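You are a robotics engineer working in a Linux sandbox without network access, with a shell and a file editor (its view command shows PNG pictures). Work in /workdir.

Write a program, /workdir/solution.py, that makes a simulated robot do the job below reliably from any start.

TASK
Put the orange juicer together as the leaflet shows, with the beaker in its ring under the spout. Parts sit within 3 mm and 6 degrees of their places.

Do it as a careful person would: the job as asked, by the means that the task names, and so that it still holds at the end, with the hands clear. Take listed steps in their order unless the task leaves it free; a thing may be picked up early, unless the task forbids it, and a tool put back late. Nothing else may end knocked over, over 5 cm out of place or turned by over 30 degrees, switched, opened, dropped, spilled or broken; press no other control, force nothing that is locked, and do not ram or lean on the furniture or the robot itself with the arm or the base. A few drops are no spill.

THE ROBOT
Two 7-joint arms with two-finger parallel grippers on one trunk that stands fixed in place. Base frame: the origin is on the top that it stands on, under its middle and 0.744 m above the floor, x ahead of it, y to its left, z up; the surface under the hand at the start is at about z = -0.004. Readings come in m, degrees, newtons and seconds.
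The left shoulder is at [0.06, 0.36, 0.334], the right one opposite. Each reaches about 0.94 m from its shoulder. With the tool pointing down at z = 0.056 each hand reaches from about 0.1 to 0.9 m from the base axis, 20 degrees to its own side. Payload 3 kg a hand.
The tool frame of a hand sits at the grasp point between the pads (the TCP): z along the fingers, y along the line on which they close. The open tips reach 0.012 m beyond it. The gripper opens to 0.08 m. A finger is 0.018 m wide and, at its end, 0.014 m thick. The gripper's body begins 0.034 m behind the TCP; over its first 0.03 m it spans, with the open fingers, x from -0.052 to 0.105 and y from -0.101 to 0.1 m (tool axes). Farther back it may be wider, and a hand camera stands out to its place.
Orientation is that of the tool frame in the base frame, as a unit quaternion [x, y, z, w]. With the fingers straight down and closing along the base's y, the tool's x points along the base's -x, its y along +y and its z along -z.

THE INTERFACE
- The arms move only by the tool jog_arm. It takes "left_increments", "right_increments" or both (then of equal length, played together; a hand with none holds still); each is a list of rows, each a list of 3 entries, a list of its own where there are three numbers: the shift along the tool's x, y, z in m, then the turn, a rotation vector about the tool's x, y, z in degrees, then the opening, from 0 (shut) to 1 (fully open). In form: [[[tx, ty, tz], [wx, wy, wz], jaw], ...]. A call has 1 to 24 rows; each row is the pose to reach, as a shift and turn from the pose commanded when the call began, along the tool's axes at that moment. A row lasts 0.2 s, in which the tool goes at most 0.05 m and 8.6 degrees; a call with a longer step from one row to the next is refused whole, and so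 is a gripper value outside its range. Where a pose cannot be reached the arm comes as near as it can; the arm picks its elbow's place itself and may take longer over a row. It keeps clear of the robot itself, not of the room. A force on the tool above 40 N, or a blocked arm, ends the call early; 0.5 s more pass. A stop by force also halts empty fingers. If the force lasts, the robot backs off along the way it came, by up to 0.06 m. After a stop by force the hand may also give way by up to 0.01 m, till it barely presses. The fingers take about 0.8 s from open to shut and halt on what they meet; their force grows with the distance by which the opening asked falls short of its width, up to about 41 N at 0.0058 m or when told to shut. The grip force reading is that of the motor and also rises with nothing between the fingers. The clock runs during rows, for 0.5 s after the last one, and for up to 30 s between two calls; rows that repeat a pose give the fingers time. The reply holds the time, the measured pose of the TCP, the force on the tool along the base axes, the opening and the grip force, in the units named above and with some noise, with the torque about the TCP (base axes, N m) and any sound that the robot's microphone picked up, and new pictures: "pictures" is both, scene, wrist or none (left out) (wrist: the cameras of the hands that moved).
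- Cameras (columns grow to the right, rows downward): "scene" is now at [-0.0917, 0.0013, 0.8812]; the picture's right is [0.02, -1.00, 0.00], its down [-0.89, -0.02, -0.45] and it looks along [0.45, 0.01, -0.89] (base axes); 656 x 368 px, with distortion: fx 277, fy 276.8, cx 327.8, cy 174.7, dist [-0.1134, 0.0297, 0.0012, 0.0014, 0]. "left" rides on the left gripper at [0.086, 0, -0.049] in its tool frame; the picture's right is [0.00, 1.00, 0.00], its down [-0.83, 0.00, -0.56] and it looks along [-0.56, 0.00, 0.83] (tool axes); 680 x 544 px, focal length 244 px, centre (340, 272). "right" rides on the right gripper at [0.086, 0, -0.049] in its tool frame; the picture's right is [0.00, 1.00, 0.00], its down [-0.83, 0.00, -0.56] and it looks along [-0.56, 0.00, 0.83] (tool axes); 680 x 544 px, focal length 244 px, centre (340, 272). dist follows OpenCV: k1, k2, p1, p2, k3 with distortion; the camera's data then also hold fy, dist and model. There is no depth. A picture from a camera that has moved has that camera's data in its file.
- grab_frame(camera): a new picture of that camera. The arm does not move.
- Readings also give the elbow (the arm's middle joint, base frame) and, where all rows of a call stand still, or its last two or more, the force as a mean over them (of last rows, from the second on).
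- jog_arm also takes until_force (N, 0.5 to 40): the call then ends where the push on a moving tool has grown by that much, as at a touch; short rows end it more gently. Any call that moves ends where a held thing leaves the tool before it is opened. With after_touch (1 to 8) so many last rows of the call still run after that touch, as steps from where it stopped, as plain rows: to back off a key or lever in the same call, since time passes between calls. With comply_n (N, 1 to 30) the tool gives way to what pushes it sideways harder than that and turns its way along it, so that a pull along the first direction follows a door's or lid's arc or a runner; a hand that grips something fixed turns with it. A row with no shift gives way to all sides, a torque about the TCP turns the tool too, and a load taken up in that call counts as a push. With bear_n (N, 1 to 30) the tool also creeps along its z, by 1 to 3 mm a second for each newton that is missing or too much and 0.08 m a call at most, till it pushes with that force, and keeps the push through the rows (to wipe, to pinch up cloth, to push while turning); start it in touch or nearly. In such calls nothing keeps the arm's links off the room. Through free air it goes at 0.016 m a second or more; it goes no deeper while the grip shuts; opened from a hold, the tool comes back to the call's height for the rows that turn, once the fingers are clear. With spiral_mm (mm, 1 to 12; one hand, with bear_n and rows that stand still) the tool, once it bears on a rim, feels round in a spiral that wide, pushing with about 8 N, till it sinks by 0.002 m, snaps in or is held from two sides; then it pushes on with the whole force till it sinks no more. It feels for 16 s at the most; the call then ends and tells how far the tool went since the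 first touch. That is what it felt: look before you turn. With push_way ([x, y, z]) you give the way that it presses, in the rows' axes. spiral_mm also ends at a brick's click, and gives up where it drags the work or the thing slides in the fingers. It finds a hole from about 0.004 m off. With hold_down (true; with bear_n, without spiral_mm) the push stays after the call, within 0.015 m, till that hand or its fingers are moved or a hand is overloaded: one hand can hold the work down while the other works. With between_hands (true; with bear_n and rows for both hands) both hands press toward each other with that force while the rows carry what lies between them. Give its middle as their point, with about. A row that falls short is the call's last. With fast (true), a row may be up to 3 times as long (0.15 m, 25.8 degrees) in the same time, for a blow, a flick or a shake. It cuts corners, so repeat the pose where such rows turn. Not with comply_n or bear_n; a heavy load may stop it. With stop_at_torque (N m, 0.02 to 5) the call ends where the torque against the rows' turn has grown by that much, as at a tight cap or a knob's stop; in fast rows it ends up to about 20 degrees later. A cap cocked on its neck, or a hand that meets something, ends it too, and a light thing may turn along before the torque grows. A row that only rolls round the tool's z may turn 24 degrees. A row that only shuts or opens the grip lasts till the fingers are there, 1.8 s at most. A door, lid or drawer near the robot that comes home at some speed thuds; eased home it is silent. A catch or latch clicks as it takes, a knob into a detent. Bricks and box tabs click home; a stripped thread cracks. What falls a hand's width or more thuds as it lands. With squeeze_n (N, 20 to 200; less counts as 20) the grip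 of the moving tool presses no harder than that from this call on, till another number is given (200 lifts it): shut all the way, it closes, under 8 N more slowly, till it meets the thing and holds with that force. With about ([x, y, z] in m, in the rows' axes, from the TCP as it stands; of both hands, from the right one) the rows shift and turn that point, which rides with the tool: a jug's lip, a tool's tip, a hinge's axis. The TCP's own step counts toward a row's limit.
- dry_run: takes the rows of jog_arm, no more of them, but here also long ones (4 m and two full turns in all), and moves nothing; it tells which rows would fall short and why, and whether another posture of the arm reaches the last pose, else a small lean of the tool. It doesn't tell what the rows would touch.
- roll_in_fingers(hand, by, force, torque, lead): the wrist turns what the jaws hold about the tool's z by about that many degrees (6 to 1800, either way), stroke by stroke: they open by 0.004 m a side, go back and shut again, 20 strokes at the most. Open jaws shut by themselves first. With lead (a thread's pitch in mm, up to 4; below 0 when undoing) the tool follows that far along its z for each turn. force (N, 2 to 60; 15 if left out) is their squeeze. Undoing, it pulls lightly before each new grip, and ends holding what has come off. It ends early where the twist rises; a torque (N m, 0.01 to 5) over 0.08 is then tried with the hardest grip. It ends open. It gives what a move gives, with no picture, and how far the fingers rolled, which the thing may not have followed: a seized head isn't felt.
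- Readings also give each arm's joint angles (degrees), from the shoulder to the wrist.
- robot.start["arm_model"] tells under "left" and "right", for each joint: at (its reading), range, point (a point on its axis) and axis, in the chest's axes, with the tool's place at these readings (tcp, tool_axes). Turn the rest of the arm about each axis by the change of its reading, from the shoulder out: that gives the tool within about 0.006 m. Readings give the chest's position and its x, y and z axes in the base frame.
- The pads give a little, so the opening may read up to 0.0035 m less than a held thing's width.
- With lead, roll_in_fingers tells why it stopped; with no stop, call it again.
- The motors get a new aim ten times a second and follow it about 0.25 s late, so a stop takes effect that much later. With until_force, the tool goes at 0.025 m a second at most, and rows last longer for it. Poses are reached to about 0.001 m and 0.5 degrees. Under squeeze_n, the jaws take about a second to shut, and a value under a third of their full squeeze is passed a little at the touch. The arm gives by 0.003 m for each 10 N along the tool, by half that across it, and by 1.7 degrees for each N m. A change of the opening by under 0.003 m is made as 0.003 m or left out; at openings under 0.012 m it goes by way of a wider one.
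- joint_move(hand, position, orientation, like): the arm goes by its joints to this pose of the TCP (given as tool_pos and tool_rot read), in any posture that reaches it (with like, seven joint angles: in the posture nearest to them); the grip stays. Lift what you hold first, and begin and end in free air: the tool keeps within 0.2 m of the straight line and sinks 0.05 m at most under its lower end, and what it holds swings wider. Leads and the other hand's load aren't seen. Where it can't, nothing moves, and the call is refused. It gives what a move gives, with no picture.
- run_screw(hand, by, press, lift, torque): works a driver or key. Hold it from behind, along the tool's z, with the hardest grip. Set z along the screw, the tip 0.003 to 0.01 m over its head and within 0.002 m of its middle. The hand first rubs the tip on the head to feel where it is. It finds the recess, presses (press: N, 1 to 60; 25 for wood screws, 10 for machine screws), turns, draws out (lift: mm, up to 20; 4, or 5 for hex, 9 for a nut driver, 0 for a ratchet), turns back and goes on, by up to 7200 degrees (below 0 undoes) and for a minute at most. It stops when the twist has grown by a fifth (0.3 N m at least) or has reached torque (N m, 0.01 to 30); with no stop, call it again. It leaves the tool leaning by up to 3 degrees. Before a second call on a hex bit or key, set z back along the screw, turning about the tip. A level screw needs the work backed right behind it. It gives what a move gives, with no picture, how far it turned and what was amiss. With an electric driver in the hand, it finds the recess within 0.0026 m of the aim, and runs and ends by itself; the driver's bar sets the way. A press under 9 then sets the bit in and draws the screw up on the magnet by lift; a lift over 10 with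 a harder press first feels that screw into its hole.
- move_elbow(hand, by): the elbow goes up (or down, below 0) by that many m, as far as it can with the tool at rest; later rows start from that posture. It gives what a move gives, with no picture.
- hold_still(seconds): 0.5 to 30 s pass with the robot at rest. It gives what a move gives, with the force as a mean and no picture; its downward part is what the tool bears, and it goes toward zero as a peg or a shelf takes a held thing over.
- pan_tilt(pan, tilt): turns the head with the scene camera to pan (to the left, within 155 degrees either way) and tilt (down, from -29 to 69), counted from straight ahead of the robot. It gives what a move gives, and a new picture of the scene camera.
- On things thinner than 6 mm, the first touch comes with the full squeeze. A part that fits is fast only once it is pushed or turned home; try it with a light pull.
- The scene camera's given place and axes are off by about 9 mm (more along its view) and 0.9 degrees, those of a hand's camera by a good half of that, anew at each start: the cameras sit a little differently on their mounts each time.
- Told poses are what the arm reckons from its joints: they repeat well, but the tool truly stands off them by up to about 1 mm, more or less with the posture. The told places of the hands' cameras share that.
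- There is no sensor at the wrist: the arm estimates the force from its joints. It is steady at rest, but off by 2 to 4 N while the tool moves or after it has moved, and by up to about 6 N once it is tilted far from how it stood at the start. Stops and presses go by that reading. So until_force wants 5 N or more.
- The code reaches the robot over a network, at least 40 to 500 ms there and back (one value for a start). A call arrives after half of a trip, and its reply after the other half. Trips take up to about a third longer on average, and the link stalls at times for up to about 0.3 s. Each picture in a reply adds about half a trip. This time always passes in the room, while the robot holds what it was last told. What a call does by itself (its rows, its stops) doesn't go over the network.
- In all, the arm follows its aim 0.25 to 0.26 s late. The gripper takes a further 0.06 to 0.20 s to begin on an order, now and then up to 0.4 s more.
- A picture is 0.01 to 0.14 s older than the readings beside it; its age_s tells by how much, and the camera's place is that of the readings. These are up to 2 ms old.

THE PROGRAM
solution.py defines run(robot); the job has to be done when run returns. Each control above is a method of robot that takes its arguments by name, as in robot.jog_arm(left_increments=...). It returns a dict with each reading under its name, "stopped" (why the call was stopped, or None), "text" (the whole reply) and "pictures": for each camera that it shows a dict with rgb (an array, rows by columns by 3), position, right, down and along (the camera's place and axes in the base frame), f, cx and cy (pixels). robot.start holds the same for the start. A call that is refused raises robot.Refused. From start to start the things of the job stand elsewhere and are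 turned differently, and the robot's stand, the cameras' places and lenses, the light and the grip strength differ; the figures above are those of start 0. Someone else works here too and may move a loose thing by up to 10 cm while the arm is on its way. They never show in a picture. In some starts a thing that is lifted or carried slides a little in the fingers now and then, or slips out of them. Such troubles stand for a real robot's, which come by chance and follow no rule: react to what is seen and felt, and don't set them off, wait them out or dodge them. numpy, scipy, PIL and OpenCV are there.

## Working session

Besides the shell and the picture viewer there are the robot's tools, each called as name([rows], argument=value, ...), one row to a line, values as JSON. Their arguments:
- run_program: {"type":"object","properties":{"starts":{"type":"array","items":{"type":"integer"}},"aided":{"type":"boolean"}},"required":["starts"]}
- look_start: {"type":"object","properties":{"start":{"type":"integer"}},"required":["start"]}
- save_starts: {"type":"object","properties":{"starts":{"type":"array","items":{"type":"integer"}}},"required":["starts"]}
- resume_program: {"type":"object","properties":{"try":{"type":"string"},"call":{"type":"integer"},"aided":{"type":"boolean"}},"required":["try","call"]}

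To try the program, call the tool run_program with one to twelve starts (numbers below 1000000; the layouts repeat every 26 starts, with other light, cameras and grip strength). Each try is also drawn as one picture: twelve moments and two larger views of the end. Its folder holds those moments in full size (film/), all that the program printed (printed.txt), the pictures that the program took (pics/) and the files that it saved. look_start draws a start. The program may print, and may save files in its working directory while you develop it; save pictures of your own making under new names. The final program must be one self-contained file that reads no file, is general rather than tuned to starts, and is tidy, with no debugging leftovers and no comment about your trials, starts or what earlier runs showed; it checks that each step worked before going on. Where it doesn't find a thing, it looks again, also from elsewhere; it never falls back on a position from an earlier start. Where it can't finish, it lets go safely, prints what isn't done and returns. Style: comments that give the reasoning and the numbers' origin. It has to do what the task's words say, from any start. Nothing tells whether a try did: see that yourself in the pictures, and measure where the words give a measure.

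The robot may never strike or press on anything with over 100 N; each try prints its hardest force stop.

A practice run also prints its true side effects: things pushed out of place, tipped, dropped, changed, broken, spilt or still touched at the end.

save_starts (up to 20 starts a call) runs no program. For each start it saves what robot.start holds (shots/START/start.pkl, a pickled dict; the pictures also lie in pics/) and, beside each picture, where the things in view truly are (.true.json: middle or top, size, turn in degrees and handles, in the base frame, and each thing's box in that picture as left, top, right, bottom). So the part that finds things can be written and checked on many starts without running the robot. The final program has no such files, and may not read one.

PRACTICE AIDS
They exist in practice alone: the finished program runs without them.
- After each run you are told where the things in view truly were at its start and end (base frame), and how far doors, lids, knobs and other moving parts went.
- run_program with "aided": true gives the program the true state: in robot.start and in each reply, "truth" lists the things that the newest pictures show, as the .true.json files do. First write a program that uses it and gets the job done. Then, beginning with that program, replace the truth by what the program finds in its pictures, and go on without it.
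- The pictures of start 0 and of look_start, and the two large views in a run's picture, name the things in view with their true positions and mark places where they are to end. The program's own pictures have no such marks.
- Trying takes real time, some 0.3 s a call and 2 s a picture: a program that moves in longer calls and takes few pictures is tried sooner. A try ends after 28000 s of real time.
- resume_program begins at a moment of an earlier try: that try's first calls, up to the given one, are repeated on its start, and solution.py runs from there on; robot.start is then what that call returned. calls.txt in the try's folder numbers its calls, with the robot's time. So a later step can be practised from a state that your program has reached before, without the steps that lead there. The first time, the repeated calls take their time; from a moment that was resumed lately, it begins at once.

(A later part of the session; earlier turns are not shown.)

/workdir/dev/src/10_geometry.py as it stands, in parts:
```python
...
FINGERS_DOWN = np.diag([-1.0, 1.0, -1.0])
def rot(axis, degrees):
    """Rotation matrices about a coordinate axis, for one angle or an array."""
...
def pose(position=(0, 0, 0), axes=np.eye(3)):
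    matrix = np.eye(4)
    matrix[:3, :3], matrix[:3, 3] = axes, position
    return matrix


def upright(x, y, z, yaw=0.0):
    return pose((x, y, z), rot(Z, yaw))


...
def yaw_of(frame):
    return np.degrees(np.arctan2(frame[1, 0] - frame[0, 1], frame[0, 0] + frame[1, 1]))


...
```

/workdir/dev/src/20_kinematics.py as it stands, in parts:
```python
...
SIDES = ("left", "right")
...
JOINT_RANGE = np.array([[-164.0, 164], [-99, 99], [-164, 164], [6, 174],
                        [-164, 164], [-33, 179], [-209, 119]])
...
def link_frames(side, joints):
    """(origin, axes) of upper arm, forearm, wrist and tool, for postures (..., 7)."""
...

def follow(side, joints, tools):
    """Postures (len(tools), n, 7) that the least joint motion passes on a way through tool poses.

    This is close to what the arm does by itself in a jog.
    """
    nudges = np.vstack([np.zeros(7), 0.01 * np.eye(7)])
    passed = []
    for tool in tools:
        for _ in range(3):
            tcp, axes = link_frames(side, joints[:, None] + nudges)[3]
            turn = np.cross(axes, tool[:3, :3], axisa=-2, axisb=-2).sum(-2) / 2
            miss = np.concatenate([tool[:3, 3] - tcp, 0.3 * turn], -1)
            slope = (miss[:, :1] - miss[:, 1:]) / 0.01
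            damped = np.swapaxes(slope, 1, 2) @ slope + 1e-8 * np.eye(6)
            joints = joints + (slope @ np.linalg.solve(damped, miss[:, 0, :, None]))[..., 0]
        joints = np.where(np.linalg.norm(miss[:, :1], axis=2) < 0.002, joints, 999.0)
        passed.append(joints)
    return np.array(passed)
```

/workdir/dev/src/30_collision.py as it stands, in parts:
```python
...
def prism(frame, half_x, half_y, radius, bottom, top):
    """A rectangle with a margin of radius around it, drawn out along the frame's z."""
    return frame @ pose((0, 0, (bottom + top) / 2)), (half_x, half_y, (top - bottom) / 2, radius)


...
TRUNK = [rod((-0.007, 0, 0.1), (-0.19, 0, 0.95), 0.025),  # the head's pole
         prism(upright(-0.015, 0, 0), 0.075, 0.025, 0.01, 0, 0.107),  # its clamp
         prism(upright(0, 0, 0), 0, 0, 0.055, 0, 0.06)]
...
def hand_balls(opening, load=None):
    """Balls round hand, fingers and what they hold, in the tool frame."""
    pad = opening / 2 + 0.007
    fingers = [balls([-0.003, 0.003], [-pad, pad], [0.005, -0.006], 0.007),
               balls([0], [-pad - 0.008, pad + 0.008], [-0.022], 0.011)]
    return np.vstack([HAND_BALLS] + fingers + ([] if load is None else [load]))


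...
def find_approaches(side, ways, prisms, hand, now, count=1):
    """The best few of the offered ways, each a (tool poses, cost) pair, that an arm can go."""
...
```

```bash
cd /workdir/dev; cat src/30_collision.py src/40_arm.py
```

```text
# ---------------------------------------------------------------------------
# Clearances. The moving arm is a set of balls, whatever stands still a set of prisms.
# The robot's sizes come from its data sheet and from calibrated pictures of it.
# ---------------------------------------------------------------------------
def prism(frame, half_x, half_y, radius, bottom, top):
    """A rectangle with a margin of radius around it, drawn out along the frame's z."""
    return frame @ pose((0, 0, (bottom + top) / 2)), (half_x, half_y, (top - bottom) / 2, radius)


def rod(start, end, radius):
    start, end = np.asarray(start, float), np.asarray(end, float)
    axes = Rotation.align_vectors([end - start], [UP])[0].as_matrix()
    return prism(pose(start, axes), 0, 0, radius, 0, np.linalg.norm(end - start))


def gaps(prisms, points):
    """Signed distance from each point (..., 3) to the nearest prism."""
    nearest = np.full(points.shape[:-1], 1.0)
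    low, high = points.reshape(-1, 3).min(0), points.reshape(-1, 3).max(0)
    for frame, (half_x, half_y, half_z, radius) in prisms:
        extent = np.abs(frame[:3, :3]) @ [half_x + radius, half_y + radius, half_z] + 0.15
        if np.any(frame[:3, 3] - extent > high) or np.any(frame[:3, 3] + extent < low):
            continue
        over = np.abs((points - frame[:3, 3]) @ frame[:3, :3]) - [half_x, half_y, half_z]
        aside = np.hypot(np.maximum(over[..., X], 0), np.maximum(over[..., Y], 0)) - radius
        outside = np.hypot(np.maximum(aside, 0), np.maximum(over[..., Z], 0))
        nearest = np.minimum(nearest, outside + np.minimum(np.maximum(aside, over[..., Z]), 0))
    return nearest


def balls(xs, ys, zs, radius):
    return np.array([(x, y, z, radius) for x in xs for y in ys for z in zs], float)


UPPER_ARM_BALLS = np.vstack([balls([-0.0825], [0], [-0.15, -0.08], 0.062),
                             balls([0], [-0.05, 0.05], [0], 0.062)])
FOREARM_BALLS = np.vstack([balls([0], [0], [-0.3, -0.24], 0.062),
                           balls([0], [-0.05, 0.05], [-0.17, -0.11, -0.05, 0], 0.052)])
WRIST_BALLS = balls([-0.088], [0], [-0.04, 0.01, 0.06], 0.05)
HAND_BALLS = np.vstack([
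    balls([-0.02, 0.02], np.linspace(-0.095, 0.095, 9), [-0.04], 0.006),  # underside of the body
    balls([0], np.linspace(-0.075, 0.075, 5), [-0.075], 0.03),
    balls([-0.046], [-0.012, 0.012], [-0.052], 0.007),  # the box on its back
    balls([0.094], [-0.008, 0.008], [-0.05], 0.016),  # the camera
    balls([0.05, 0.072], [0], [-0.064], 0.012)])  # its stalk
TRUNK = [rod((-0.007, 0, 0.1), (-0.19, 0, 0.95), 0.025),  # the head's pole
         prism(upright(-0.015, 0, 0), 0.075, 0.025, 0.01, 0, 0.107),  # its clamp
         prism(upright(0, 0, 0), 0, 0, 0.055, 0, 0.06)]
for _shoulder in SHOULDER.values():
    _foot = upright(*_shoulder[:2], 0)
    TRUNK += [prism(_foot, 0, 0, 0.062, 0, 0.38),
              prism(_foot @ pose((-0.04, 0, 0)), 0.04, 0, 0.072, 0, 0.13),
              prism(_foot @ pose((-0.065, 0, 0)), 0.06, 0.07, 0.03, 0, 0.03)]


def hand_balls(opening, load=None):
    """Balls round hand, fingers and what they hold, in the tool frame."""
    pad = opening / 2 + 0.007
    fingers = [balls([-0.003, 0.003], [-pad, pad], [0.005, -0.006], 0.007),
               balls([0], [-pad - 0.008, pad + 0.008], [-0.022], 0.011)]
    return np.vstack([HAND_BALLS] + fingers + ([] if load is None else [load]))


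def ball_clearance(prisms, origin, axes, cover):
    centres = origin[..., None, :] + cover[:, :3] @ np.swapaxes(axes, -1, -2)
    return (gaps(prisms, centres) - cover[:, 3]).min(-1)


def arm_clearance(side, joints, prisms):
    """Clearance of the links, without the hand, for postures (n, 7)."""
    frames = link_frames(side, joints)
    covers = UPPER_ARM_BALLS, FOREARM_BALLS, WRIST_BALLS
    return np.min([ball_clearance(prisms, *frame, cover) for frame, cover in zip(frames, covers)], 0)


def arm_prisms(side, joints):
    """An arm that stands still, as an obstacle for the other."""
    (elbow, _), (wrist, _), (_, last), (tcp, axes) = link_frames(side, joints)
    return [rod(SHOULDER[side], elbow + 0.05 * unit(elbow - SHOULDER[side]), 0.11),
            rod(elbow + 0.07 * unit(elbow - wrist), wrist + 0.06 * unit(wrist - elbow), 0.115),
            rod(wrist + last @ [-0.088, 0, -0.09], tcp, 0.06),
            prism(pose(tcp, axes) @ pose((0.026, 0, 0)), 0.08, 0.1, 0.005, -0.13, 0.012)]


def find_path(side, start, goal, prisms, hand, margin, max_tilt, rng):
    """Postures that lead from start to goal by straight, clear joint moves, or None.

    A lazy roadmap: the shortest way through the nodes is tested hop by hop, and hops that
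    fail are struck out. An end that lies nearer than the margin to something may be left
    or reached as long as the way gets no nearer.
    """
    def clearance(joints):
        tool = link_frames(side, joints)[3]
        return np.minimum(ball_clearance(prisms, *tool, hand), arm_clearance(side, joints, prisms))

    def level(joints):
        return link_frames(side, joints)[3][1][:, 2, 2] < -np.cos(np.radians(max_tilt))

    ends = np.array([start, goal])
    end_places = link_frames(side, ends)[3][0]
    end_gaps = np.minimum(clearance(ends) - 0.002, margin)

    def hop_is_clear(a, b):
        joints = np.linspace(a, b, 4 + int(np.abs(b - a).max() / 2.5))
        tcp = link_frames(side, joints)[3][0]
        from_ends = np.linalg.norm(tcp[:, None] - end_places, axis=2)
        needed = np.minimum((end_gaps + 0.15 * from_ends).min(1), margin)
        # joint_move itself refuses to sink 0.05 m or to stray 0.2 m from the straight line.
        stray = np.linalg.norm(tcp - np.linspace(tcp[0], tcp[-1], len(tcp)), axis=1).max()
        sink = min(tcp[0, Z], tcp[-1, Z]) - tcp[:, Z].min()
        return stray < 0.1 and sink < 0.03 and level(joints[1:-1]).all() and np.all(clearance(joints) >= needed)

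    if hop_is_clear(start, goal):
        return [goal]
    nodes = []
    for end in ends:
        for height in (0.03, 0.06, 0.1, 0.15, 0.22, 0.3):
            above = reaching(side, raised(tool_pose(side, end), height))
            nodes += list(above[np.argsort(np.abs(above - end).sum(1))[:1]])
    share = np.clip(rng.uniform(-0.15, 1.15, (900, 1)), 0, 1)
    scatter = rng.normal(size=(900, 7)) * [25, 20, 20, 20, 25, 20, 25] * rng.uniform(0.2, 1.5, (900, 1))
    lift = rng.uniform(0, 1, (900, 1)) * [0, -30, 0, -15, 0, 30, 0]
    nodes = np.vstack([np.reshape(nodes, (-1, 7)), start + share * (goal - start) + scatter + lift])
    nodes = nodes[(joint_room(nodes) > 3) & (nodes[:, 5] < 125) & level(nodes)]
    nodes = np.vstack([ends, nodes[clearance(nodes) > margin / 2][:150]])
    # A hop's start and stop take as long as 40 degrees of travel.
    length = np.linalg.norm((nodes[:, None] - nodes) * [1, 1.5, 1, 1, 0.7, 0.7, 0.4], axis=2)
    cost = 40 + length + length ** 2 / 300
    passed = set()
    for _ in range(500):
        distance, before = dijkstra(cost, indices=0, return_predecessors=True)
        if not np.isfinite(distance[1]):
            break
        way = [1]
        while way[0] != 0:
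            way.insert(0, before[way[0]])
        for hop in zip(way, way[1:]):
            if hop not in passed and not hop_is_clear(*nodes[list(hop)]):
                cost[hop] = cost[hop[::-1]] = 0
                break
            passed.add(hop)
        else:
            return list(nodes[way[1:]])
    return None


@dataclass
class Approach:
    """A jog that is clear from its first tool pose to its last, and the posture to begin it in."""
    tools: list
    joints: np.ndarray
    cost: float


def in_steps(tools, step):
    """Tool poses at most a step apart along straight moves between the given ones."""
    fine = [tools[0]]
    for a, b in zip(tools, tools[1:]):
        count = 1 + int(np.linalg.norm(b[:3, 3] - a[:3, 3]) / step)
        fine += [pose(a[:3, 3] + (b - a)[:3, 3] * (k + 1) / count, b[:3, :3]) for k in range(count)]
    return fine


def find_approaches(side, ways, prisms, hand, now, count=1):
    """The best few of the offered ways, each a (tool poses, cost) pair, that an arm can go."""
    offers = []
    for tools, cost in ways:
        fine = np.array(in_steps(tools, 0.02))
        gap = ball_clearance(prisms, fine[:, :3, 3], fine[:, :3, :3], hand).min()
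        joints = reaching(side, tools[-1]) if gap > 0.003 else []
        if len(joints):
            costs = (cost + 60 * max(0.025 - gap, 0) + awkwardness(side, joints)
                     + 0.001 * np.abs(joints - now).sum(1))
            order = np.argsort(costs)
            tried = np.concatenate([order[:4], order[4::max(len(order) // 8, 1)]])
            offers.append((costs.min(), fine, tools, joints[tried], costs[tried]))
    found = []
    for least, fine, tools, joints, costs in sorted(offers, key=lambda offer: offer[0]):
        if len(found) >= count and found[count - 1].cost < least:
            break
        passed = follow(side, joints, fine[::-1])
        gap = arm_clearance(side, passed.reshape(-1, 7), prisms).reshape(len(fine), -1).min(0)
        room = joint_room(passed).min(0)
        costs = costs + 0.15 * np.maximum(12 - room, 0) + 40 * np.maximum(0.025 - gap, 0)
        costs[(room < 1.5) | (gap < 0.003)] = np.inf
        if np.isfinite(costs.min()):
            found.append(Approach(tools, passed[-1, costs.argmin()], costs.min()))
            found.sort(key=lambda approach: approach.cost)
    return found[:count]


# ---------------------------------------------------------------------------
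# The robot's controls
# ---------------------------------------------------------------------------
FULL_OPENING = 0.08


class Link:
    """Makes the calls and keeps the newest of every reading."""

    def __init__(self, robot):
        self.robot = robot
        self.readings = dict(robot.start)

    def call(self, control, **arguments):
        reply = getattr(self.robot, control)(**arguments)
        self.readings.update(reply)
        return reply


class Arm:
    def __init__(self, link, side):
        self.link, self.side = link, side
        self.jaw = min(self.width / FULL_OPENING, 1.0)

    def reading(self, name):
        return np.array(self.link.readings[f"{self.side}_{name}"], float)

    @property
    def joints(self):
        return self.reading("joint angles")

    @property
    def tool(self):
        return pose(self.reading("tool_pos"), Rotation.from_quat(self.reading("tool_rot")).as_matrix())

    @property
    def width(self):
        return float(self.reading("grip_width"))

    def rows(self, targets, step):
        """Rows through the target poses; 8 degrees keeps within a row's limit."""
        here = inverse(self.tool)
        rows, before = [], np.zeros(6)
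        for target in targets:
            move = here @ target
            after = np.concatenate([move[:3, 3], Rotation.from_matrix(move[:3, :3]).as_rotvec(degrees=True)])
            count = 1 + int(max(np.linalg.norm((after - before)[:3]) / step,
                                np.linalg.norm((after - before)[3:]) / 8))
            rows += [[row[:3].tolist(), row[3:].tolist(), self.jaw]
                     for row in np.linspace(before, after, count + 1)[1:]]
            before = after
        return rows

    def jog(self, rows, **options):
        return self.link.call("jog_arm", **{f"{self.side}_increments": rows}, **options)

    def slide(self, target, step=0.02, **options):
        """Go straight to a pose and settle there; returns why the call was stopped, if it was."""
        for _ in range(5):
            rows = self.rows([target], step)
            stopped = self.jog((rows + rows[-1:])[:24], **options)["stopped"]
            if stopped or len(rows) < 24:
                break
        return stopped

    def can_slide(self, targets):
        reply = self.link.call("dry_run", **{f"{self.side}_increments": self.rows(targets, 0.03)[:24]})
        return "fall short" not in reply["text"]

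    def set_jaws(self, opening, **options):
        self.jaw = float(np.clip(opening / FULL_OPENING, 0, 1))
        return self.jog([[[0, 0, 0], [0, 0, 0], self.jaw]] * 2, **options)

    def hop(self, joints):
        """One joint move; False if the robot refuses it or is stopped on the way."""
        tool = tool_pose(self.side, joints)
        try:
            reply = self.link.call("joint_move", hand=self.side, position=tool[:3, 3].tolist(),
                                   orientation=Rotation.from_matrix(tool[:3, :3]).as_quat().tolist(),
                                   like=joints.tolist())
        except self.link.robot.Refused:
            return False
        return not reply["stopped"]
```

```bash
cd /workdir/dev; cat x3.py; cat meas.py pfit.py; cat ../runs/007_start1/printed.txt | head -80
```

```text
import pickle
def run(robot):
    link=Link(robot); A={s:Arm(link,s) for s in SIDES}; rng=np.random.default_rng(0); truth={}; log=[]
    other=lambda s:'left' if s=='right' else 'right'
    def upd():
        for t in link.readings.get('truth',[]): truth[t['name']]=t
    def look(cam,tag):
        link.call('hold_still',seconds=0.5)
        p=dict(link.call('grab_frame',camera=cam)['pictures'][cam]); upd(); p.update(tag=tag,cam=cam,**{k:v for k,v in link.readings.items() if k not in('pictures','text')}); log.append(p)
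    def prisms(side,skip=None):
        o=TRUNK+arm_prisms(other(side),A[other(side)].joints)+[prism(upright(0,0,0),2,2,0,-0.1,tz-0.004),prism(upright(1.2,0,0),0.5,2,0,0,1)]
        for n,t in truth.items():
            if n!=skip:
                f=upright(*t['centre'],t['yaw']); s=np.array(t['size'])/2
                if n in('leaflet','juicer base','spindle holder'): o.append(prism(f,s[0],s[1],0,-s[2],s[2]))
                else: o.append(prism(f,0,0,max(s[:2].max(),0.015),-s[2],s[2]))
        return o
    def travel(a,q,load=None,skip=None,tilt=130):
        path=find_path(a.side,a.joints,q,prisms(a.side,skip),hand_balls(a.width,load),0.025,tilt,rng)
        if path is None: print('no path',a.side,q.round()); return False
        for h in path:
            if not a.hop(h): print('refused',a.side,a.joints,h.round()); return False
        return True
    def goto(a,tools,load=None,skip=None):
        for ap in find_approaches(a.side,[([t],0) for t in tools],prisms(a.side,skip),hand_balls(a.width,load),a.joints,3):
            if travel(a,ap.joints,load,skip): return True
        print('goto failed',a.side); return False
    def dn(yaw,pitch=0): return rot(Z,yaw)@FINGERS_DOWN@rot(Y,pitch)
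    def viewpose(target,yaw,pitch,dist):
        R=dn(yaw,pitch); return pose(np.array(target)-R@np.array([-0.5623,0,0.8269])*dist-R@[0.086,0,-0.049],R)
    park={'left':pose((0.25,0.62,0.38),dn(45)),'right':pose((0.25,-0.62,0.38),dn(-45))}
    upd(); tz=truth['juicer base']['foot_top_z'][0]
    for s in SIDES: goto(A[s],[park[s]])
    look('scene','scene')
    for s in SIDES:
        for yaw,pitch,d in ((0,0,0.22),(70,0,0.22),(-70,0,0.22),(0,25,0.2),(0,-20,0.25),(90,-45,0.22)):
            if goto(A[s],[viewpose(np.array(truth['juicer base']['centre'])+[0,0,0.03],yaw*(1 if s=='right' else -1),pitch,d)]): look(s,'base')
        goto(A[s],[park[s]])
    for n,s,gz,w in (('lemon cone','left',0.016,0.07),('drive spindle','left',0.06,0.04),('juicer bowl','left',0.035,0.025),('orange cone','right',0.02,0.08),('pulp strainer','right',0.016,0.05),('dust cover','right',0.081,0.05),('juice beaker','right',0.067,0.08)):
        a,b=A[s],A[other(s)]; t=truth[n]; c=np.array(t['centre']); c[2]=tz+gz; ways=[]
        a.set_jaws(w)
        for yaw in range(0,360,60 if n=='drive spindle' else 15):
            R=dn(yaw+t['yaw']+90); p=c.copy()
            if n=='juicer bowl': p=c+rot(Z,t['yaw'])@[0,0.0155,0]+R[:,1]*0.067
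            ways.append(([pose(p+[0,0,0.07],R),pose(p,R)],0))
        ap=find_approaches(s,ways,prisms(s,n),hand_balls(w),a.joints)
        if not ap: print('no approach',n); continue
        ap=ap[0]
        if not travel(a,ap.joints): continue
        look(s,n+' hover'); print(n,a.can_slide(ap.tools[1:]),link.readings['text'][:100])
        if np.abs(np.array(truth[n]['centre'])-t['centre']).max()>0.002: print('moved',n); goto(a,[park[s]]); continue
        print(a.slide(ap.tools[1],until_force=10)); look(s,n+' open')
        a.set_jaws(0,squeeze_n=30); print(n,'width',a.width,a.reading('grasp_force'),a.reading('force'),(a.tool-ap.tools[1])[:3,3].round(4)); g=a.tool
        a.slide(ap.tools[0]); look(s,n+' held'); print(a.width,a.reading('force'))
        load=balls([0],[0],[0.02],0.03); sg=1 if s=='left' else -1; ctr=np.array([0.36,0.03*sg,0.34])
        if n=='juicer bowl': load=balls([0],[-0.067],[0.0],0.04)
        off=np.array([0,0,-0.02 if n!='dust cover' else -0.05])
        if goto(a,[pose(ctr+[0,0.04*sg*(n=='juicer bowl'),0],dn(y)) for y in ((0,) if n=='juicer bowl' else (0,-20*sg))],load,n):
            ctr2=np.array(truth[n]['centre'])*0+a.tool[:3,3]+off+(a.tool[:3,1]*-0.067 if n=='juicer bowl' else 0)
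            big=0.06*(n in('juicer bowl','dust cover','pulp strainer'))
            if goto(b,[viewpose(ctr2,y*sg,-56,d+big) for y in (70,50,90) for d in (0.17,0.2)],None,n): look(b.side,n+' side')
            if goto(b,[viewpose(ctr2,y*sg,p,d+big) for y in (70,50,90) for d in (0.15,0.18) for p in (-95,)],None,n): look(b.side,n+' below')
            goto(b,[viewpose(ctr2,80*sg,-56,0.3)],None,n)
            if goto(a,[pose(ctr+[0,0.02*sg,-0.04],dn(y*sg,-80)) for y in (-80,)],load,n):
                ctr2=a.tool[:3,3]+a.tool[:3,2]*(gz-0.0)+(a.tool[:3,1]*-0.067 if n=='juicer bowl' else 0)
                if goto(b,[viewpose(ctr2,y*sg,-66,d+big) for y in (100,90) for d in (0.11,0.14)],None,n): look(b.side,n+' under')
            goto(b,[park[b.side]],None,n)
        if travel(a,ap.joints,load,n):
            look(s,n+' back'); a.slide(ap.tools[0]); print(a.slide(raised(g,-0.002),until_force=8),(a.tool-g)[:3,3].round(4))
            a.set_jaws(w); a.slide(ap.tools[0])
        else: break
    pickle.dump(log,open('log.pkl','wb'))
import numpy as np, cv2, pickle
from scipy.spatial.transform import Rotation as Rot
from scipy.optimize import least_squares
np.set_printoptions(precision=2,suppress=True,linewidth=200)
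def Rz(d): return Rot.from_euler('z',d,degrees=True).as_matrix()
def cam(p,corr=None):
    R=np.array([p['right'],p['down'],p['along']]).T; u,_,v=np.linalg.svd(R); R=u@v; c=np.array(p['position'])
    if corr is not None: c=c+R@corr[:3]/1000; R=R@Rot.from_rotvec(corr[3:6],degrees=True).as_matrix()
    return c,R
OFF=0.5
def proj(p,P,corr=None):
    c,R=cam(p,corr); X=(P-c)@R; x=X[...,:2]/X[...,2:]
    f=p['f']*(1+(corr[6]/100 if corr is not None and len(corr)>6 else 0))
    if 'dist' in p:
        k=p['dist']; r2=(x*x).sum(-1,keepdims=True); a,b=x[...,:1],x[...,1:]
        x=x*(1+k[0]*r2+k[1]*r2*r2)+np.concatenate([2*k[2]*a*b+k[3]*(r2+2*a*a),k[2]*(r2+2*b*b)+2*k[3]*a*b],-1)
    if corr is not None and len(corr)>7: x=x*(1+corr[7]/100*(x*x).sum(-1,keepdims=True))
    return x*f+[p['cx']-OFF,p['cy']-OFF]
def rect(p,o,ex,ey,half=(0.1,0.1),mm=0.4,corr=None,gamma=0.7):
    a=np.arange(-half[0],half[0],mm/1000); b=np.arange(half[1],-half[1],-mm/1000)
    P=np.array(o)+a[None,:,None]*np.array(ex)+b[:,None,None]*np.array(ey); u=proj(p,P,corr).astype(np.float32)
    im=cv2.remap(p['rgb'][...,::-1].copy(),u[...,0],u[...,1],cv2.INTER_CUBIC); im=((im/255.)**gamma*255).astype(np.uint8)
    for k in range(-30,31):
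        x=int(round((k*0.01+half[0])*1000/mm)); y=int(round((half[1]-k*0.01)*1000/mm))
        for l in range(-30,31):
            y=int(round((half[1]-l*0.01)*1000/mm))
            if 0<=x<im.shape[1] and 0<=y<im.shape[0]: cv2.circle(im,(x,y),2 if k%5==0 and l%5==0 else 0,(0,255,255) if k and l else (255,255,0),-1)
    return im
def show(ims,n=3,fn='/tmp/m.png'):
    ims=list(ims)
    while len(ims)%n: ims.append(ims[0]*0)
    cv2.imwrite(fn,np.vstack([np.hstack(ims[i:i+n]) for i in range(0,len(ims),n)]))
def sift_cal(pics,verbose=True,npar=6):
    s=cv2.SIFT_create(3000,contrastThreshold=0.015); F=[]
    for p in pics:
        m=np.full((544,680),255,np.uint8); m[500:]=0; m[345:,:260]=0; m[345:,420:]=0
        F.append(s.detectAndCompute(cv2.cvtColor(p['rgb'],cv2.COLOR_RGB2GRAY),m))
    M=[]
    for i in range(len(pics)):
        for j in range(i):
            ms=[a for a,b in cv2.BFMatcher().knnMatch(F[i][1],F[j][1],k=2) if a.distance<0.7*b.distance]
            if ms: M.append((i,j,np.array([F[i][0][a.queryIdx].pt for a in ms])-0.25,np.array([F[j][0][a.trainIdx].pt for a in ms])-0.25))
    def ray(p,u,x):
        c,R=cam(p,x); f=p['f']*(1+(x[6]/100 if len(x)>6 else 0)); d=(u-[p['cx']-OFF,p['cy']-OFF])/f
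        if len(x)>7: d=d*(1-x[7]/100*(d*d).sum(1,keepdims=True))
        d=np.c_[d,np.ones(len(u))]@R.T; return c,d/np.linalg.norm(d,axis=1)[:,None]
    def res(x):
        r=[]
        for i,j,a,b in M:
            c,d=ray(pics[i],a,x); e,g=ray(pics[j],b,x); t=(e-c)/np.linalg.norm(e-c)
            n1=np.cross(t,d); n2=np.cross(t,g); r.append(244*(n1*g).sum(1)/np.sqrt((n1*n1).sum(1)+(n2*n2).sum(1)))
        return np.concatenate(r)
    x=np.zeros(npar)
    for fs in (4,2,1,0.4): o=least_squares(res,x,loss='cauchy',f_scale=fs); x=o.x
    r=res(x)
    if verbose: print(len(r),(np.abs(r)<1).sum(),np.median(np.abs(r)),x,np.sqrt(np.diag(np.linalg.inv(o.jac.T@o.jac)))*0.3)
    return x
from meas import *
def circ(r,z,cx=0,cy=0,n=72,a0=0,a1=360):
    a=np.radians(np.linspace(a0,a1,n,endpoint=False)); return np.c_[cx+r*np.cos(a),cy+r*np.sin(a),np.full(n,z)],np.c_[-np.sin(a),np.cos(a),0*a]
def seg(a,b,n=8):
    a,b=np.array(a,float),np.array(b,float); t=np.linspace(0.12,0.88,n)[:,None]; return a+t*(b-a),np.tile((b-a)/np.linalg.norm(b-a),(n,1))
def cat(l): return np.vstack([a[0] for a in l]),np.vstack([a[1] for a in l])
def poly(pts,n=5): return cat([seg(pts[i],pts[(i+1)%len(pts)],n) for i in range(len(pts))])
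def hexa(af,z,n=4,rot=0): a=np.radians(30+rot+60*np.arange(6)); return poly(np.c_[af/3**.5*np.cos(a),af/3**.5*np.sin(a),0*a+z],n)
def sil(z,r,C,n=10):
    zz=np.linspace(z[0],z[-1],n+2)[1:-1]; rr=np.interp(zz,z,r); s=(np.interp(zz+1e-4,z,r)-np.interp(zz-1e-4,z,r))/2e-4
    d=np.arccos(np.clip((rr+s*(C[2]-zz))/np.hypot(*C[:2]),-1,1)); ph=np.arctan2(C[1],C[0]); o=[]
    for k in(1,-1):
        a=ph+k*d; o.append((np.c_[rr*np.cos(a),rr*np.sin(a),zz],np.c_[-np.sin(a),np.cos(a),0*a]*0.3*k+np.c_[s*np.cos(a),s*np.sin(a),1+0*a]))
    return cat(o)
def hidden(P,C,discs,win=None):
    h=np.zeros(len(P),bool)
    for z,r in discs:
        t=(z-P[:,2])/(C[2]-P[:,2]); X=P[:,:2]+t[:,None]*(C[:2]-P[:,:2]); h|=(z>P[:,2]+1e-4)&(np.hypot(*X.T)<r)
    return h
def through(P,C,z,r):
    t=(z-P[:,2])/(C[2]-P[:,2]); X=P[:,:2]+t[:,None]*(C[:2]-P[:,:2]); return np.hypot(*X.T)<r
def facing(P,C,c=(0,0)): return ((P[:,:2]-c)*(C[:2]-P[:,:2])).sum(1)>0
def img(p):
    if '_f' not in p: p['_f']=cv2.GaussianBlur(p['rgb'].astype(np.float32),(0,0),0.6)
    return p['_f']
def fingermask(u): return (u[:,0]>3)&(u[:,0]<676)&(u[:,1]>3)&(u[:,1]<495)&~((u[:,1]>345)&(np.abs(u[:,0]-340)>80)&(np.abs(u[:,0]-340)<180+(u[:,1]-345)))
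def search(p,u,n,w,sign=None):
    s=np.arange(-w-1,w+1.01,0.25); t=np.c_[-n[:,1],n[:,0]]; v=0
    for k in(-1,0,1):
        g=(u[:,None]+s[None,:,None]*n[:,None]+k*t[:,None]).astype(np.float32); v=v+cv2.remap(img(p),g[...,0],g[...,1],cv2.INTER_CUBIC)/3
    d=(v[:,4:]-v[:,:-4]); s=s[2:-2]
    m=np.linalg.norm(d,axis=2) if sign is None else np.maximum(d@np.array(sign,float),0)
    pk=(m[:,1:-1]>m[:,:-2])&(m[:,1:-1]>=m[:,2:]); sc=np.where(pk,np.sqrt(m[:,1:-1])*np.exp(-0.5*(s[1:-1]/(0.7*w))**2),0)
    i=sc.argmax(1)+1; r=np.arange(len(u)); a,b,c=m[r,i-1],m[r,i],m[r,i+1]
    return s[i]+0.25*0.5*(a-c)/np.minimum(a-2*b+c,-1e-6),np.where(sc.max(1)>0,b,0)
def fit(items,par,free,ws=(8,5,3,2,1.5,1.5),prior={},verbose=True):
    """items: (pic, model(par,C)->[(name,P,T,vis,sign)], pose key, cam key). par in mm/deg."""
    par={k:np.array(v,float) for k,v in par.items()}
    def pack(): return np.concatenate([par[k].ravel() for k in free])
    def unpack(x):
        i=0
        for k in free: n=par[k].size; par[k]=x[i:i+n].reshape(par[k].shape); i+=n
    def curves(it):
        p,model,pk,ck=it; ps=par[pk]; R=Rz(ps[3]); o=ps[:3]
        if len(ps)>4: R=Rot.from_rotvec([ps[4],ps[5],0],degrees=True).as_matrix()@R
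        c=cam(p,par[ck])[0]*1000; out=[]
        for name,P,T,vis,sign in model(par,(c-o)@R):
            W=(P@R.T+o)/1000; u=proj(p,W,par[ck]); t=proj(p,W+T@R.T*1e-4,par[ck])-u; t/=np.linalg.norm(t,axis=1)[:,None]
            out.append((name,u,np.c_[-t[:,1],t[:,0]],vis&fingermask(u),sign))
        return out
    for w in ws:
        obs=[]
        for it in items:
            o=[]
            for name,u,n,vis,sign in curves(it):
                d,m=search(it[0],u,n,w,sign); o.append((u+d[:,None]*n,n,vis*(m>3)*np.minimum(m/15,1)**.5))
            obs.append(o)
        def res(x,split=False):
            unpack(x); r=[((((c[1]-o[0])*o[1]).sum(1)*o[2])[o[2]>0],c[0],k) for k,(it,ob) in enumerate(zip(items,obs)) for c,o in zip(curves(it),ob)]
            if split: return r
            return np.concatenate([a[0] for a in r]+[((par[k]-np.array(m))/np.array(s)).ravel()*0.3 for k,(m,s) in prior.items()])
        x0=pack(); o=least_squares(lambda d:res(x0+d),0*x0,loss='cauchy',f_scale=max(0.3,w/5),max_nfev=8,diff_step=None,x_scale=1.0); x=x0+o.x; unpack(x)
    if verbose:
        sd=np.sqrt(np.diag(np.linalg.pinv(o.jac.T@o.jac)))*0.3; i=0
        for k in free: n=par[k].size; print(k,par[k].round(2),'+-',sd[i:i+n].round(2)); i+=n
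        r=res(x,True)
        print({nm:(len(v:=np.concatenate([a[0] for a in r if a[1]==nm])),round(float(np.median(np.abs(v))),2) if len(v) else None) for nm in dict.fromkeys(a[1] for a in r)})
        print([round(float(np.median(np.abs(np.concatenate([a[0] for a in r if a[2]==k]+[[0]])))),2) for k in range(len(items))])
    ims=[]
    for it in items:
        cs=curves(it); U=np.vstack([c[1][c[3]] for c in cs]+[[[340,272]]][:int(not any(c[3].any() for c in cs))]); c0=(U.min(0)+U.max(0))/2; s=min(440/np.ptp(U,axis=0).max(),6)
        M=np.array([[s,0,250-s*c0[0]],[0,s,250-s*c0[1]]]); im=cv2.warpAffine(it[0]['rgb'][...,::-1].copy(),M,(500,500),flags=cv2.INTER_CUBIC); im=((im/255.)**0.65*255).astype(np.uint8)
        for u in U: cv2.circle(im,tuple(np.round((u*s+M[:,2])*8).astype(int)),8,(0,255,0),-1,cv2.LINE_AA,3)
        ims.append(im)
    return par,ims
none (0.152, 0.254)
path [[  17.  -27.   45.  152.  -78.   15.   13.]
 [  20.  -31.   53.  160. -154.   -4.   34.]
 [  31.  -13.   59.  164. -153.  -26.   20.]]
True [ 17.6 -26.5  44.6 152.3 -77.8  16.   12.3]
True [  20.7  -30.8   50.5  161.2 -150.4   -3.7   28.7]
True [  30.7  -14.3   59.7  164.2 -151.1  -25.7   18.2]
0.09 [  -6.8  -12.    92.5  165.8 -137.9  -18.5    0.1] [999. 999. 999. 999. 999. 999. 999.] [ 0.7 -0.6  0.1] [ 0.4 -1.1 -0.1] 
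0.07 [ -32.9  -10.3  118.8  165.6 -136.6  -13.1   -1.3] [ -27.   -11.1  110.5  167.6 -129.   -13.4  -11.3] [-1.1  0.   0.1] [ 2.2 -0.4  0. ] 
0.05 [ -67.5  -10.4  150.7  166.1 -133.1   -6.9   -7.9] [ -66.    -9.2  145.8  169.4 -119.8   -5.9  -25. ] [0.7 0.4 0.4] [ 0.4 -2.7  1. ] 
0.03 [ -82.4  -11.8  164.9  165.8 -132.4   -4.1   -9.6] [-100.4  -13.8  180.6  166.3 -128.9    0.2  -15.9] [ 0.5 -0.4 10.8] [ 0.3 -1.6 -1.2] left hand would fall short: row 1 (row 1: joint 3 at its end (1 is at the shoulder); short by 0.012 m and 0.0 degrees; another posture of the arm reaches the last pose)
0.05 [ -68.3  -10.3  151.   166.5 -131.2   -6.7  -10.4] [ -67.5  -10.3  150.1  166.7 -130.2   -6.7  -11.6] [ 0.5 -0.1 -0.3] [ 1.4 -2.1  0.3] 
0.07 [ -37.5   -9.5  125.4  164.4 -143.4  -12.5    7. ] [ -34.1   -9.9  119.7  165.7 -137.3  -12.7   -1. ] [-0.3 -0.1  0.2] [ 1.  -1.2 -0.8] 
0.09 [ -18.5   -6.5  110.3  162.9 -156.8  -16.1   24.7] [ -17.8   -6.7  110.   162.8 -157.   -16.2   25.2] [ 0.3  0.4 -0.1] [ 1.4 -0.9 -0.9] 
0.11 [  19.7   -5.7   75.6  162.1 -164.3  -20.1   35.2] [999. 999. 999. 999. 999. 999. 999.] [-0.7 -0.6  0.2] [ 0.3 -0.5  0.3] 
0.13 [  35.1  -11.5   57.2  163.  -157.3  -25.1   25.8] [999. 999. 999. 999. 999. 999. 999.] [0.3 0.2 0. ] [ 0.2 -0.2 -1.1] 
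path [[ -32.  -12.   83.  159. -152.  -25.   70.]]
True [ -33.1  -13.8   83.   159.8 -147.1  -25.8   64.3]
0.09 [ -56.6  -13.1  104.3  161.5 -138.6  -19.7   53.3] [ -58.7  -12.5  107.5  160.6 -142.   -19.5   57.8] [-0.2  0.7 -0.1] [ 0.8 -2.7  1.8] 
0.07 [ -71.   -14.7  116.9  162.7 -128.8  -16.7   41.6] [ -72.1  -14.2  117.9  162.7 -129.5  -16.3   42.2] [ 0.3 -0.3  0.1] [ 1.9 -1.7  0.5] 
0.05 [ -92.3  -13.5  134.8  165.8 -115.   -10.4   24. ] [ -91.6  -13.7  134.4  165.5 -116.1  -10.9   25. ] [ 0.3  0.1 -0.6] [ 2.2 -1.8  0.2] 
0.03 [-120.5  -15.7  164.   162.1 -125.9   -4.8   34.8] [999. 999. 999. 999. 999. 999. 999.] [ 1.2 -0.2  1. ] [0.4 0.1 0.8] 
0.05 [-100.8  -13.3  144.8  163.3 -125.3   -9.9   35.7] [ -96.   -13.7  140.   163.5 -123.9  -10.6   34.1] [-1.7 -0.2 -0.8] [ 0.5 -1.5  0.4] 
0.07 [ -78.5  -12.5  125.6  161.4 -136.5  -15.    49.9] [ -75.5  -13.4  122.3  161.8 -133.7  -15.7   47.3] [0.2 0.4 0. ] [ 0.3 -2.  -0.8] 
0.09 [ -62.   -11.6  112.1  159.5 -146.5  -19.3   63.7] [ -62.7  -11.   112.8  159.7 -146.9  -18.9   63.8] [ 0.5 -0.1  0.3] [ 0.7 -1.4 -0.8] 
0.11 [ -44.7   -8.3   97.6  158.6 -156.9  -21.7   76.5] [ -45.3   -8.2   98.5  158.4 -157.6  -21.9   77.4] [-0.2 -0.2 -0.2] [ 1.1 -1.7 -1.2] 
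0.13 [ -20.9  -10.4   73.6  158.8 -156.7  -25.9   75.9] [ -15.8   -6.5   71.4  157.7 -165.2  -25.1   87. ] [-0.1  0.3  0.2] [ 1.6 -1.1 -0.9] 
```

```bash
cd /workdir/dev; python - <<'E'
import re
s=open('src/20_kinematics.py').read()
i=s.index('def follow(')
s=s[:i]+'''def follow(side, joints, tools):
    """Postures (len(tools), n, 7) that the least joint motion passes on a way through tool poses.

    This is close to what the arm does by itself in a jog; like the arm, it spares a joint
    that nears its limit. A posture that loses the way turns to NaN.
    """
    nudges = np.vstack([np.zeros(7), 0.01 * np.eye(7)])
    passed = []
    for tool in tools:
        for _ in range(5):
            tcp, axes = link_frames(side, joints[:, None] + nudges)[3]
            turn = np.cross(axes, tool[:3, :3], axisa=-2, axisb=-2).sum(-2) / 2
            miss = np.concatenate([tool[:3, 3] - tcp, 0.3 * turn], -1)
            slope = (miss[:, :1] - miss[:, 1:]) / 0.01
            ease = np.ones(joints.shape + (1,))
            for _ in range(2):
                damped = np.swapaxes(slope, 1, 2) @ (ease * slope) + 1e-9 * np.eye(6)
                step = (ease * slope @ np.linalg.solve(damped, miss[:, 0, :, None]))[..., 0]
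                room = np.where(step > 0, JOINT_RANGE[:, 1] - joints, joints - JOINT_RANGE[:, 0])
                ease = np.clip((room - 4) / 10, 0.1, 1)[..., None] ** 2
            joints = joints + step / np.maximum(np.abs(step).max(1, keepdims=True) / 12, 1)
        passed.append(np.where(np.linalg.norm(miss[:, :1], axis=2) < 0.001, joints, np.nan))
    return np.array(passed)


'''
open('src/20_kinematics.py','w').write(s)
E
cat x4.py; cat > /tmp/t.py <<'E'
import time
exec(''.join(open(f'/workdir/dev/src/{f}').read() for f in ('10_geometry.py','20_kinematics.py','30_collision.py')))
np.set_printoptions(precision=1,suppress=True,linewidth=200)
def dn(yaw,pitch=0): return rot(Z,yaw)@FINGERS_DOWN@rot(Y,pitch)
pr=TRUNK+[prism(upright(0,0,0),2,2,0,-0.1,-0.008)]
for p in ((0.207,0.285),(0.152,0.254),(0.02,0.2),(0.05,0.14),(0.2,0.17),(0.3,0.3),(0.25,0.5)):
  for s in SIDES:
    t=time.time()
    ways=[([pose((*p,0.09),dn(y)),pose((*p,0.016),dn(y))],0) for y in range(0,360,20)]
    ap=find_approaches(s,ways,pr,hand_balls(0.07),np.zeros(7))
    print(p,s,[(a.joints,round(a.cost,2),round(yaw_of(a.tools[0]@pose(axes=FINGERS_DOWN)))) for a in ap],round(time.time()-t,2))
E
python /tmp/t.py
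```

```text
def run(robot):
    np.set_printoptions(precision=1,suppress=True,linewidth=200)
    link=Link(robot); a=Arm(link,'left'); rng=np.random.default_rng(0)
    P=TRUNK+[prism(upright(0,0,0),2,2,0,-0.1,0.0),prism(upright(0.58,0.475,0),0.1,0.21,0,0,0.27),prism(upright(0.3,0.13,0),0.03,0.1,0,0,0.08),prism(upright(0.28,0.435,0),0,0,0.09,0,0.045)]+arm_prisms('right',Arm(link,'right').joints)
    for xy,z0 in (((0.152,0.254),0.11),((0.023,0.169),0.13),((0.167,0.168),0.12)):
        ways=[([pose((*xy,z0),rot(Z,y)@FINGERS_DOWN)],0) for y in range(0,360,15) if ball_clearance(P,np.array([*xy,0.03]),rot(Z,y)@FINGERS_DOWN,hand_balls(.08))>0.01]
        aps=find_approaches('left',ways,P,hand_balls(.08),a.joints,1)
        if not aps: print('none',xy); continue
        ap=aps[0]; path=find_path('left',a.joints,ap.joints,P,hand_balls(.08),.025,60,rng); print('path',np.round(path) if path else None)
        for h in path: print(a.hop(h),a.joints)
        t=ap.tools[0]
        for z in (0.09,0.07,0.05,0.03,0.05,0.07,0.09,0.11,0.13):
            T=pose((*xy,z),t[:3,:3]); pred=follow('left',a.joints[None],[T])[0,0]; ok=a.can_slide([T]); tx=link.readings['text']
            a.slide(T); print(z,a.joints,pred,(a.tool-T)[:3,3]*1000,a.reading('force'),'' if ok else tx)
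(0.207, 0.285) left [(array([ 119.9,    4.6, -101.5,  167.5, -161.1,  -14.1,   20. ]), np.float64(4.54), -160)] 0.07
(0.207, 0.285) right [(array([ 73.2,  38. ,   4.3, 101. ,  -4. ,  41.1, -40.4]), np.float64(2.15), 120)] 0.01
(0.152, 0.254) left [] 0.04
(0.152, 0.254) right [(array([ 83.5,  32.3,  -2.1, 111.3,   1.9,  36.4, -19.7]), np.float64(1.94), 100)] 0.02
(0.02, 0.2) left [(array([ 11.1,   5. , 102.1, 167.7, 159.8, -14.2,  12.9]), np.float64(5.41), 60)] 0.04
(0.02, 0.2) right [(array([ 65.1,  28.3,  27.9, 123.8, -24. ,  33.1,  30.5]), np.float64(2.15), 80)] 0.03
(0.05, 0.14) left [(array([ 147.7,   10.7,  -65.5,  159.4, -148.2,  -18.8,   -7.8]), np.float64(2.37), 120)] 0.02
(0.05, 0.14) right [(array([  43.4,   25.7,   44. ,  135.2,  -36.1,   30.7, -163.5]), np.float64(2.39), -80)] 0.06
(0.2, 0.17) left [(array([ 108.2,   13.8,  -65.8,  157.5, -142.2,  -20.8,   27.1]), np.float64(2.15), -160)] 0.06
(0.2, 0.17) right [(array([ 75.5,  23.3,  -0.3, 127.5,   0.2,  29.2,  -4.9]), np.float64(1.58), 80)] 0.02
(0.3, 0.3) left [(array([  65.4,   14.9,  -62.1,  155.4, -142.2,  -21.8,   28.3]), np.float64(2.13), -120)] 0.13
(0.3, 0.3) right [(array([ 70. ,  44.3,  -0. ,  89.4,   0. ,  46.3, -10. ]), np.float64(2.28), 80)] 0.02
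(0.25, 0.5) left [(array([-88.9,  13.1,  63.2, 157.1, 144.6, -20.4, -32.6]), np.float64(2.09), 140)] 0.09
(0.25, 0.5) right [] 0.01
```

```bash
cd /workdir/dev; cat src/[1-4]0_*.py x3.py > ../solution.py
```

```text
(no output)
```

run_program(starts=[22], aided=true)

```text
start 22: the program ran to its end; ended at 195 s after 119 calls; force stops 0; side effects: oj large cone is still touched; picture: runs/008_start22/film.png
truly, at the start (base frame, m): juicer base middle [0.309, 0.003, 0.057], turned -92.0 degrees; juice beaker middle [0.083, 0.073, 0.036], turned -4.0 degrees; drive spindle middle [0.215, 0.16, 0.039], turned -113.0 degrees; juicer bowl middle [0.24, 0.41, 0.021], turned 9.0 degrees; pulp strainer middle [0.26, -0.313, 0.007], turned 5.0 degrees; lemon cone middle [0.371, 0.18, 0.02], turned -54.0 degrees; orange cone middle [0.19, -0.171, 0.026], turned -49.0 degrees; dust cover middle [0.573, -0.276, 0.043], turned -132.0 degrees; leaflet middle [0.58, 0.305, 0.131], turned -86.0 degrees
truly, at the end (base frame, m): juicer base middle [0.309, 0.003, 0.057], turned -92.0 degrees; juice beaker middle [0.083, 0.073, 0.036], turned -4.0 degrees; drive spindle middle [0.215, 0.16, 0.039], turned -113.0 degrees; juicer bowl middle [0.24, 0.41, 0.021], turned 9.0 degrees; pulp strainer middle [0.26, -0.313, 0.007], turned 5.0 degrees; lemon cone middle [0.371, 0.179, 0.02], turned -54.0 degrees; orange cone middle [0.359, -0.057, 0.301], turned 172.0 degrees; dust cover middle [0.573, -0.276, 0.043], turned -132.0 degrees; spindle holder middle [0.215, 0.16, 0.011], turned -113.0 degrees
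no path left [-56. -43.   2. 150.   1.  73. -10.]
goto failed left
goto failed right
lemon cone True every row is in reach
None
lemon cone width 0.0402 28.5 [-2.8  1.4  0.9] [ 0.     -0.0003 -0.0004]
0.0402 [-1.9  0.6 -1.9]
goto failed right
stopped in row 5 (left hand): the force on the tool changed by as much as was asked; the commanded pose now lies on the row's line, as far along as the tool got [-0.0001 -0.0007 -0.0005]
no path left [ -20.   11.   80.  153.  156.  -28. -182.]
refused left [ 29.2   0.5  -3.5 159.3  12.8  13.8  15. ] [ 50.  -2. -57. 171. -97.   9.   3.]
orange cone True every row is in reach
None
orange cone width 0.0554 28.7 [1.3 0.4 1.2] [-0.0002 -0.0008 -0.0001]
0.0554 [0.4 0.3 0.6]
goto failed left
no path right [ 112.   14.  -69.  159. -141.  -20.  -19.]
```

```bash
cd /workdir/runs/008_start22; cat calls.txt | cut -c1-170 | head -130; python - <<'E'
import pickle
L=pickle.load(open('log.pkl','rb'))
print([(i,p['cam'],p['tag']) for i,p in enumerate(L)])
E
```

```text
1 2.3 s joint_move
2 3.9 s joint_move
3 6.4 s joint_move
4 7.6 s hold_still
5 7.7 s grab_frame
6 10.2 s joint_move
7 12.9 s joint_move
8 14.1 s hold_still
9 14.2 s grab_frame
10 17.0 s joint_move
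11 18.1 s hold_still
12 18.3 s grab_frame
13 22.0 s joint_move
14 23.2 s hold_still
15 23.3 s grab_frame
16 25.9 s joint_move
17 27.1 s hold_still
18 27.3 s grab_frame
19 29.6 s joint_move
20 30.8 s hold_still
21 31.0 s grab_frame
22 34.2 s joint_move
23 36.3 s joint_move
24 37.8 s joint_move
25 38.9 s hold_still
26 39.1 s grab_frame
27 42.4 s joint_move
28 44.7 s joint_move
29 45.9 s hold_still
30 46.0 s grab_frame
31 48.8 s joint_move
32 49.9 s hold_still
33 50.1 s grab_frame
34 52.2 s joint_move
35 53.4 s hold_still
36 53.6 s grab_frame
37 55.3 s joint_move
38 56.9 s joint_move
39 58.0 s hold_still
40 58.2 s grab_frame
41 60.2 s joint_move
42 63.0 s joint_move
43 64.7 s joint_move
44 65.9 s hold_still
45 66.0 s grab_frame
46 67.9 s joint_move
47 70.1 s joint_move
48 71.7 s joint_move
49 73.0 s jog_arm
50 74.7 s joint_move
51 76.9 s joint_move
52 78.8 s joint_move
53 80.0 s hold_still
54 80.1 s grab_frame
55 80.4 s dry_run
56 84.0 s jog_arm
57 85.2 s hold_still
58 85.4 s grab_frame
59 87.4 s jog_arm
60 89.1 s jog_arm
61 90.3 s hold_still
62 90.4 s grab_frame
63 92.5 s joint_move
64 96.1 s joint_move
65 97.8 s joint_move
66 99.0 s hold_still
67 99.2 s grab_frame
68 101.4 s joint_move
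69 104.0 s joint_move
70 109.3 s joint_move
71 111.2 s joint_move
72 112.4 s hold_still
73 112.6 s grab_frame
74 115.0 s joint_move
75 117.2 s joint_move
76 121.0 s joint_move
77 123.2 s joint_move
78 124.4 s hold_still
79 124.5 s grab_frame
80 125.7 s jog_arm
81 129.6 s jog_arm
82 131.1 s jog_arm
83 132.7 s jog_arm
84 134.2 s jog_arm
85 135.9 s jog_arm
86 137.4 s joint_move
87 138.7 s jog_arm
88 140.8 s joint_move
89 143.3 s joint_move
90 145.8 s joint_move
91 147.4 s joint_move
92 148.6 s hold_still
93 148.8 s grab_frame
94 149.1 s dry_run
95 152.7 s jog_arm
96 153.9 s hold_still
97 154.0 s grab_frame
98 155.6 s jog_arm
99 157.5 s jog_arm
100 158.7 s hold_still
101 158.9 s grab_frame
102 161.0 s joint_move
103 162.5 s joint_move
104 166.8 s joint_move
105 168.3 s joint_move
106 170.9 s joint_move
107 174.1 s joint_move
108 175.3 s hold_still
109 175.4 s grab_frame
110 177.1 s joint_move
111 180.0 s joint_move
112 181.7 s joint_move
113 186.9 s joint_move
114 189.0 s joint_move
115 190.2 s hold_still
116 190.3 s grab_frame
117 192.8 s joint_move
118 195.0 s joint_move
[(0, 'scene', 'scene'), (1, 'left', 'base'), (2, 'left', 'base'), (3, 'left', 'base'), (4, 'left', 'base'), (5, 'left', 'base'), (6, 'left', 'base'), (7, 'right', 'base'), (8, 'right', 'base'), (9, 'right', 'base'), (10, 'right', 'base'), (11, 'right', 'base'), (12, 'left', 'lemon cone hover'), (13, 'left', 'lemon cone open'), (14, 'left', 'lemon cone held'), (15, 'right', 'lemon cone below'), (16, 'right', 'lemon cone under'), (17, 'left', 'lemon cone back'), (18, 'right', 'orange cone hover'), (19, 'right', 'orange cone open'), (20, 'right', 'orange cone held'), (21, 'left', 'orange cone below'), (22, 'left', 'orange cone under')]
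```

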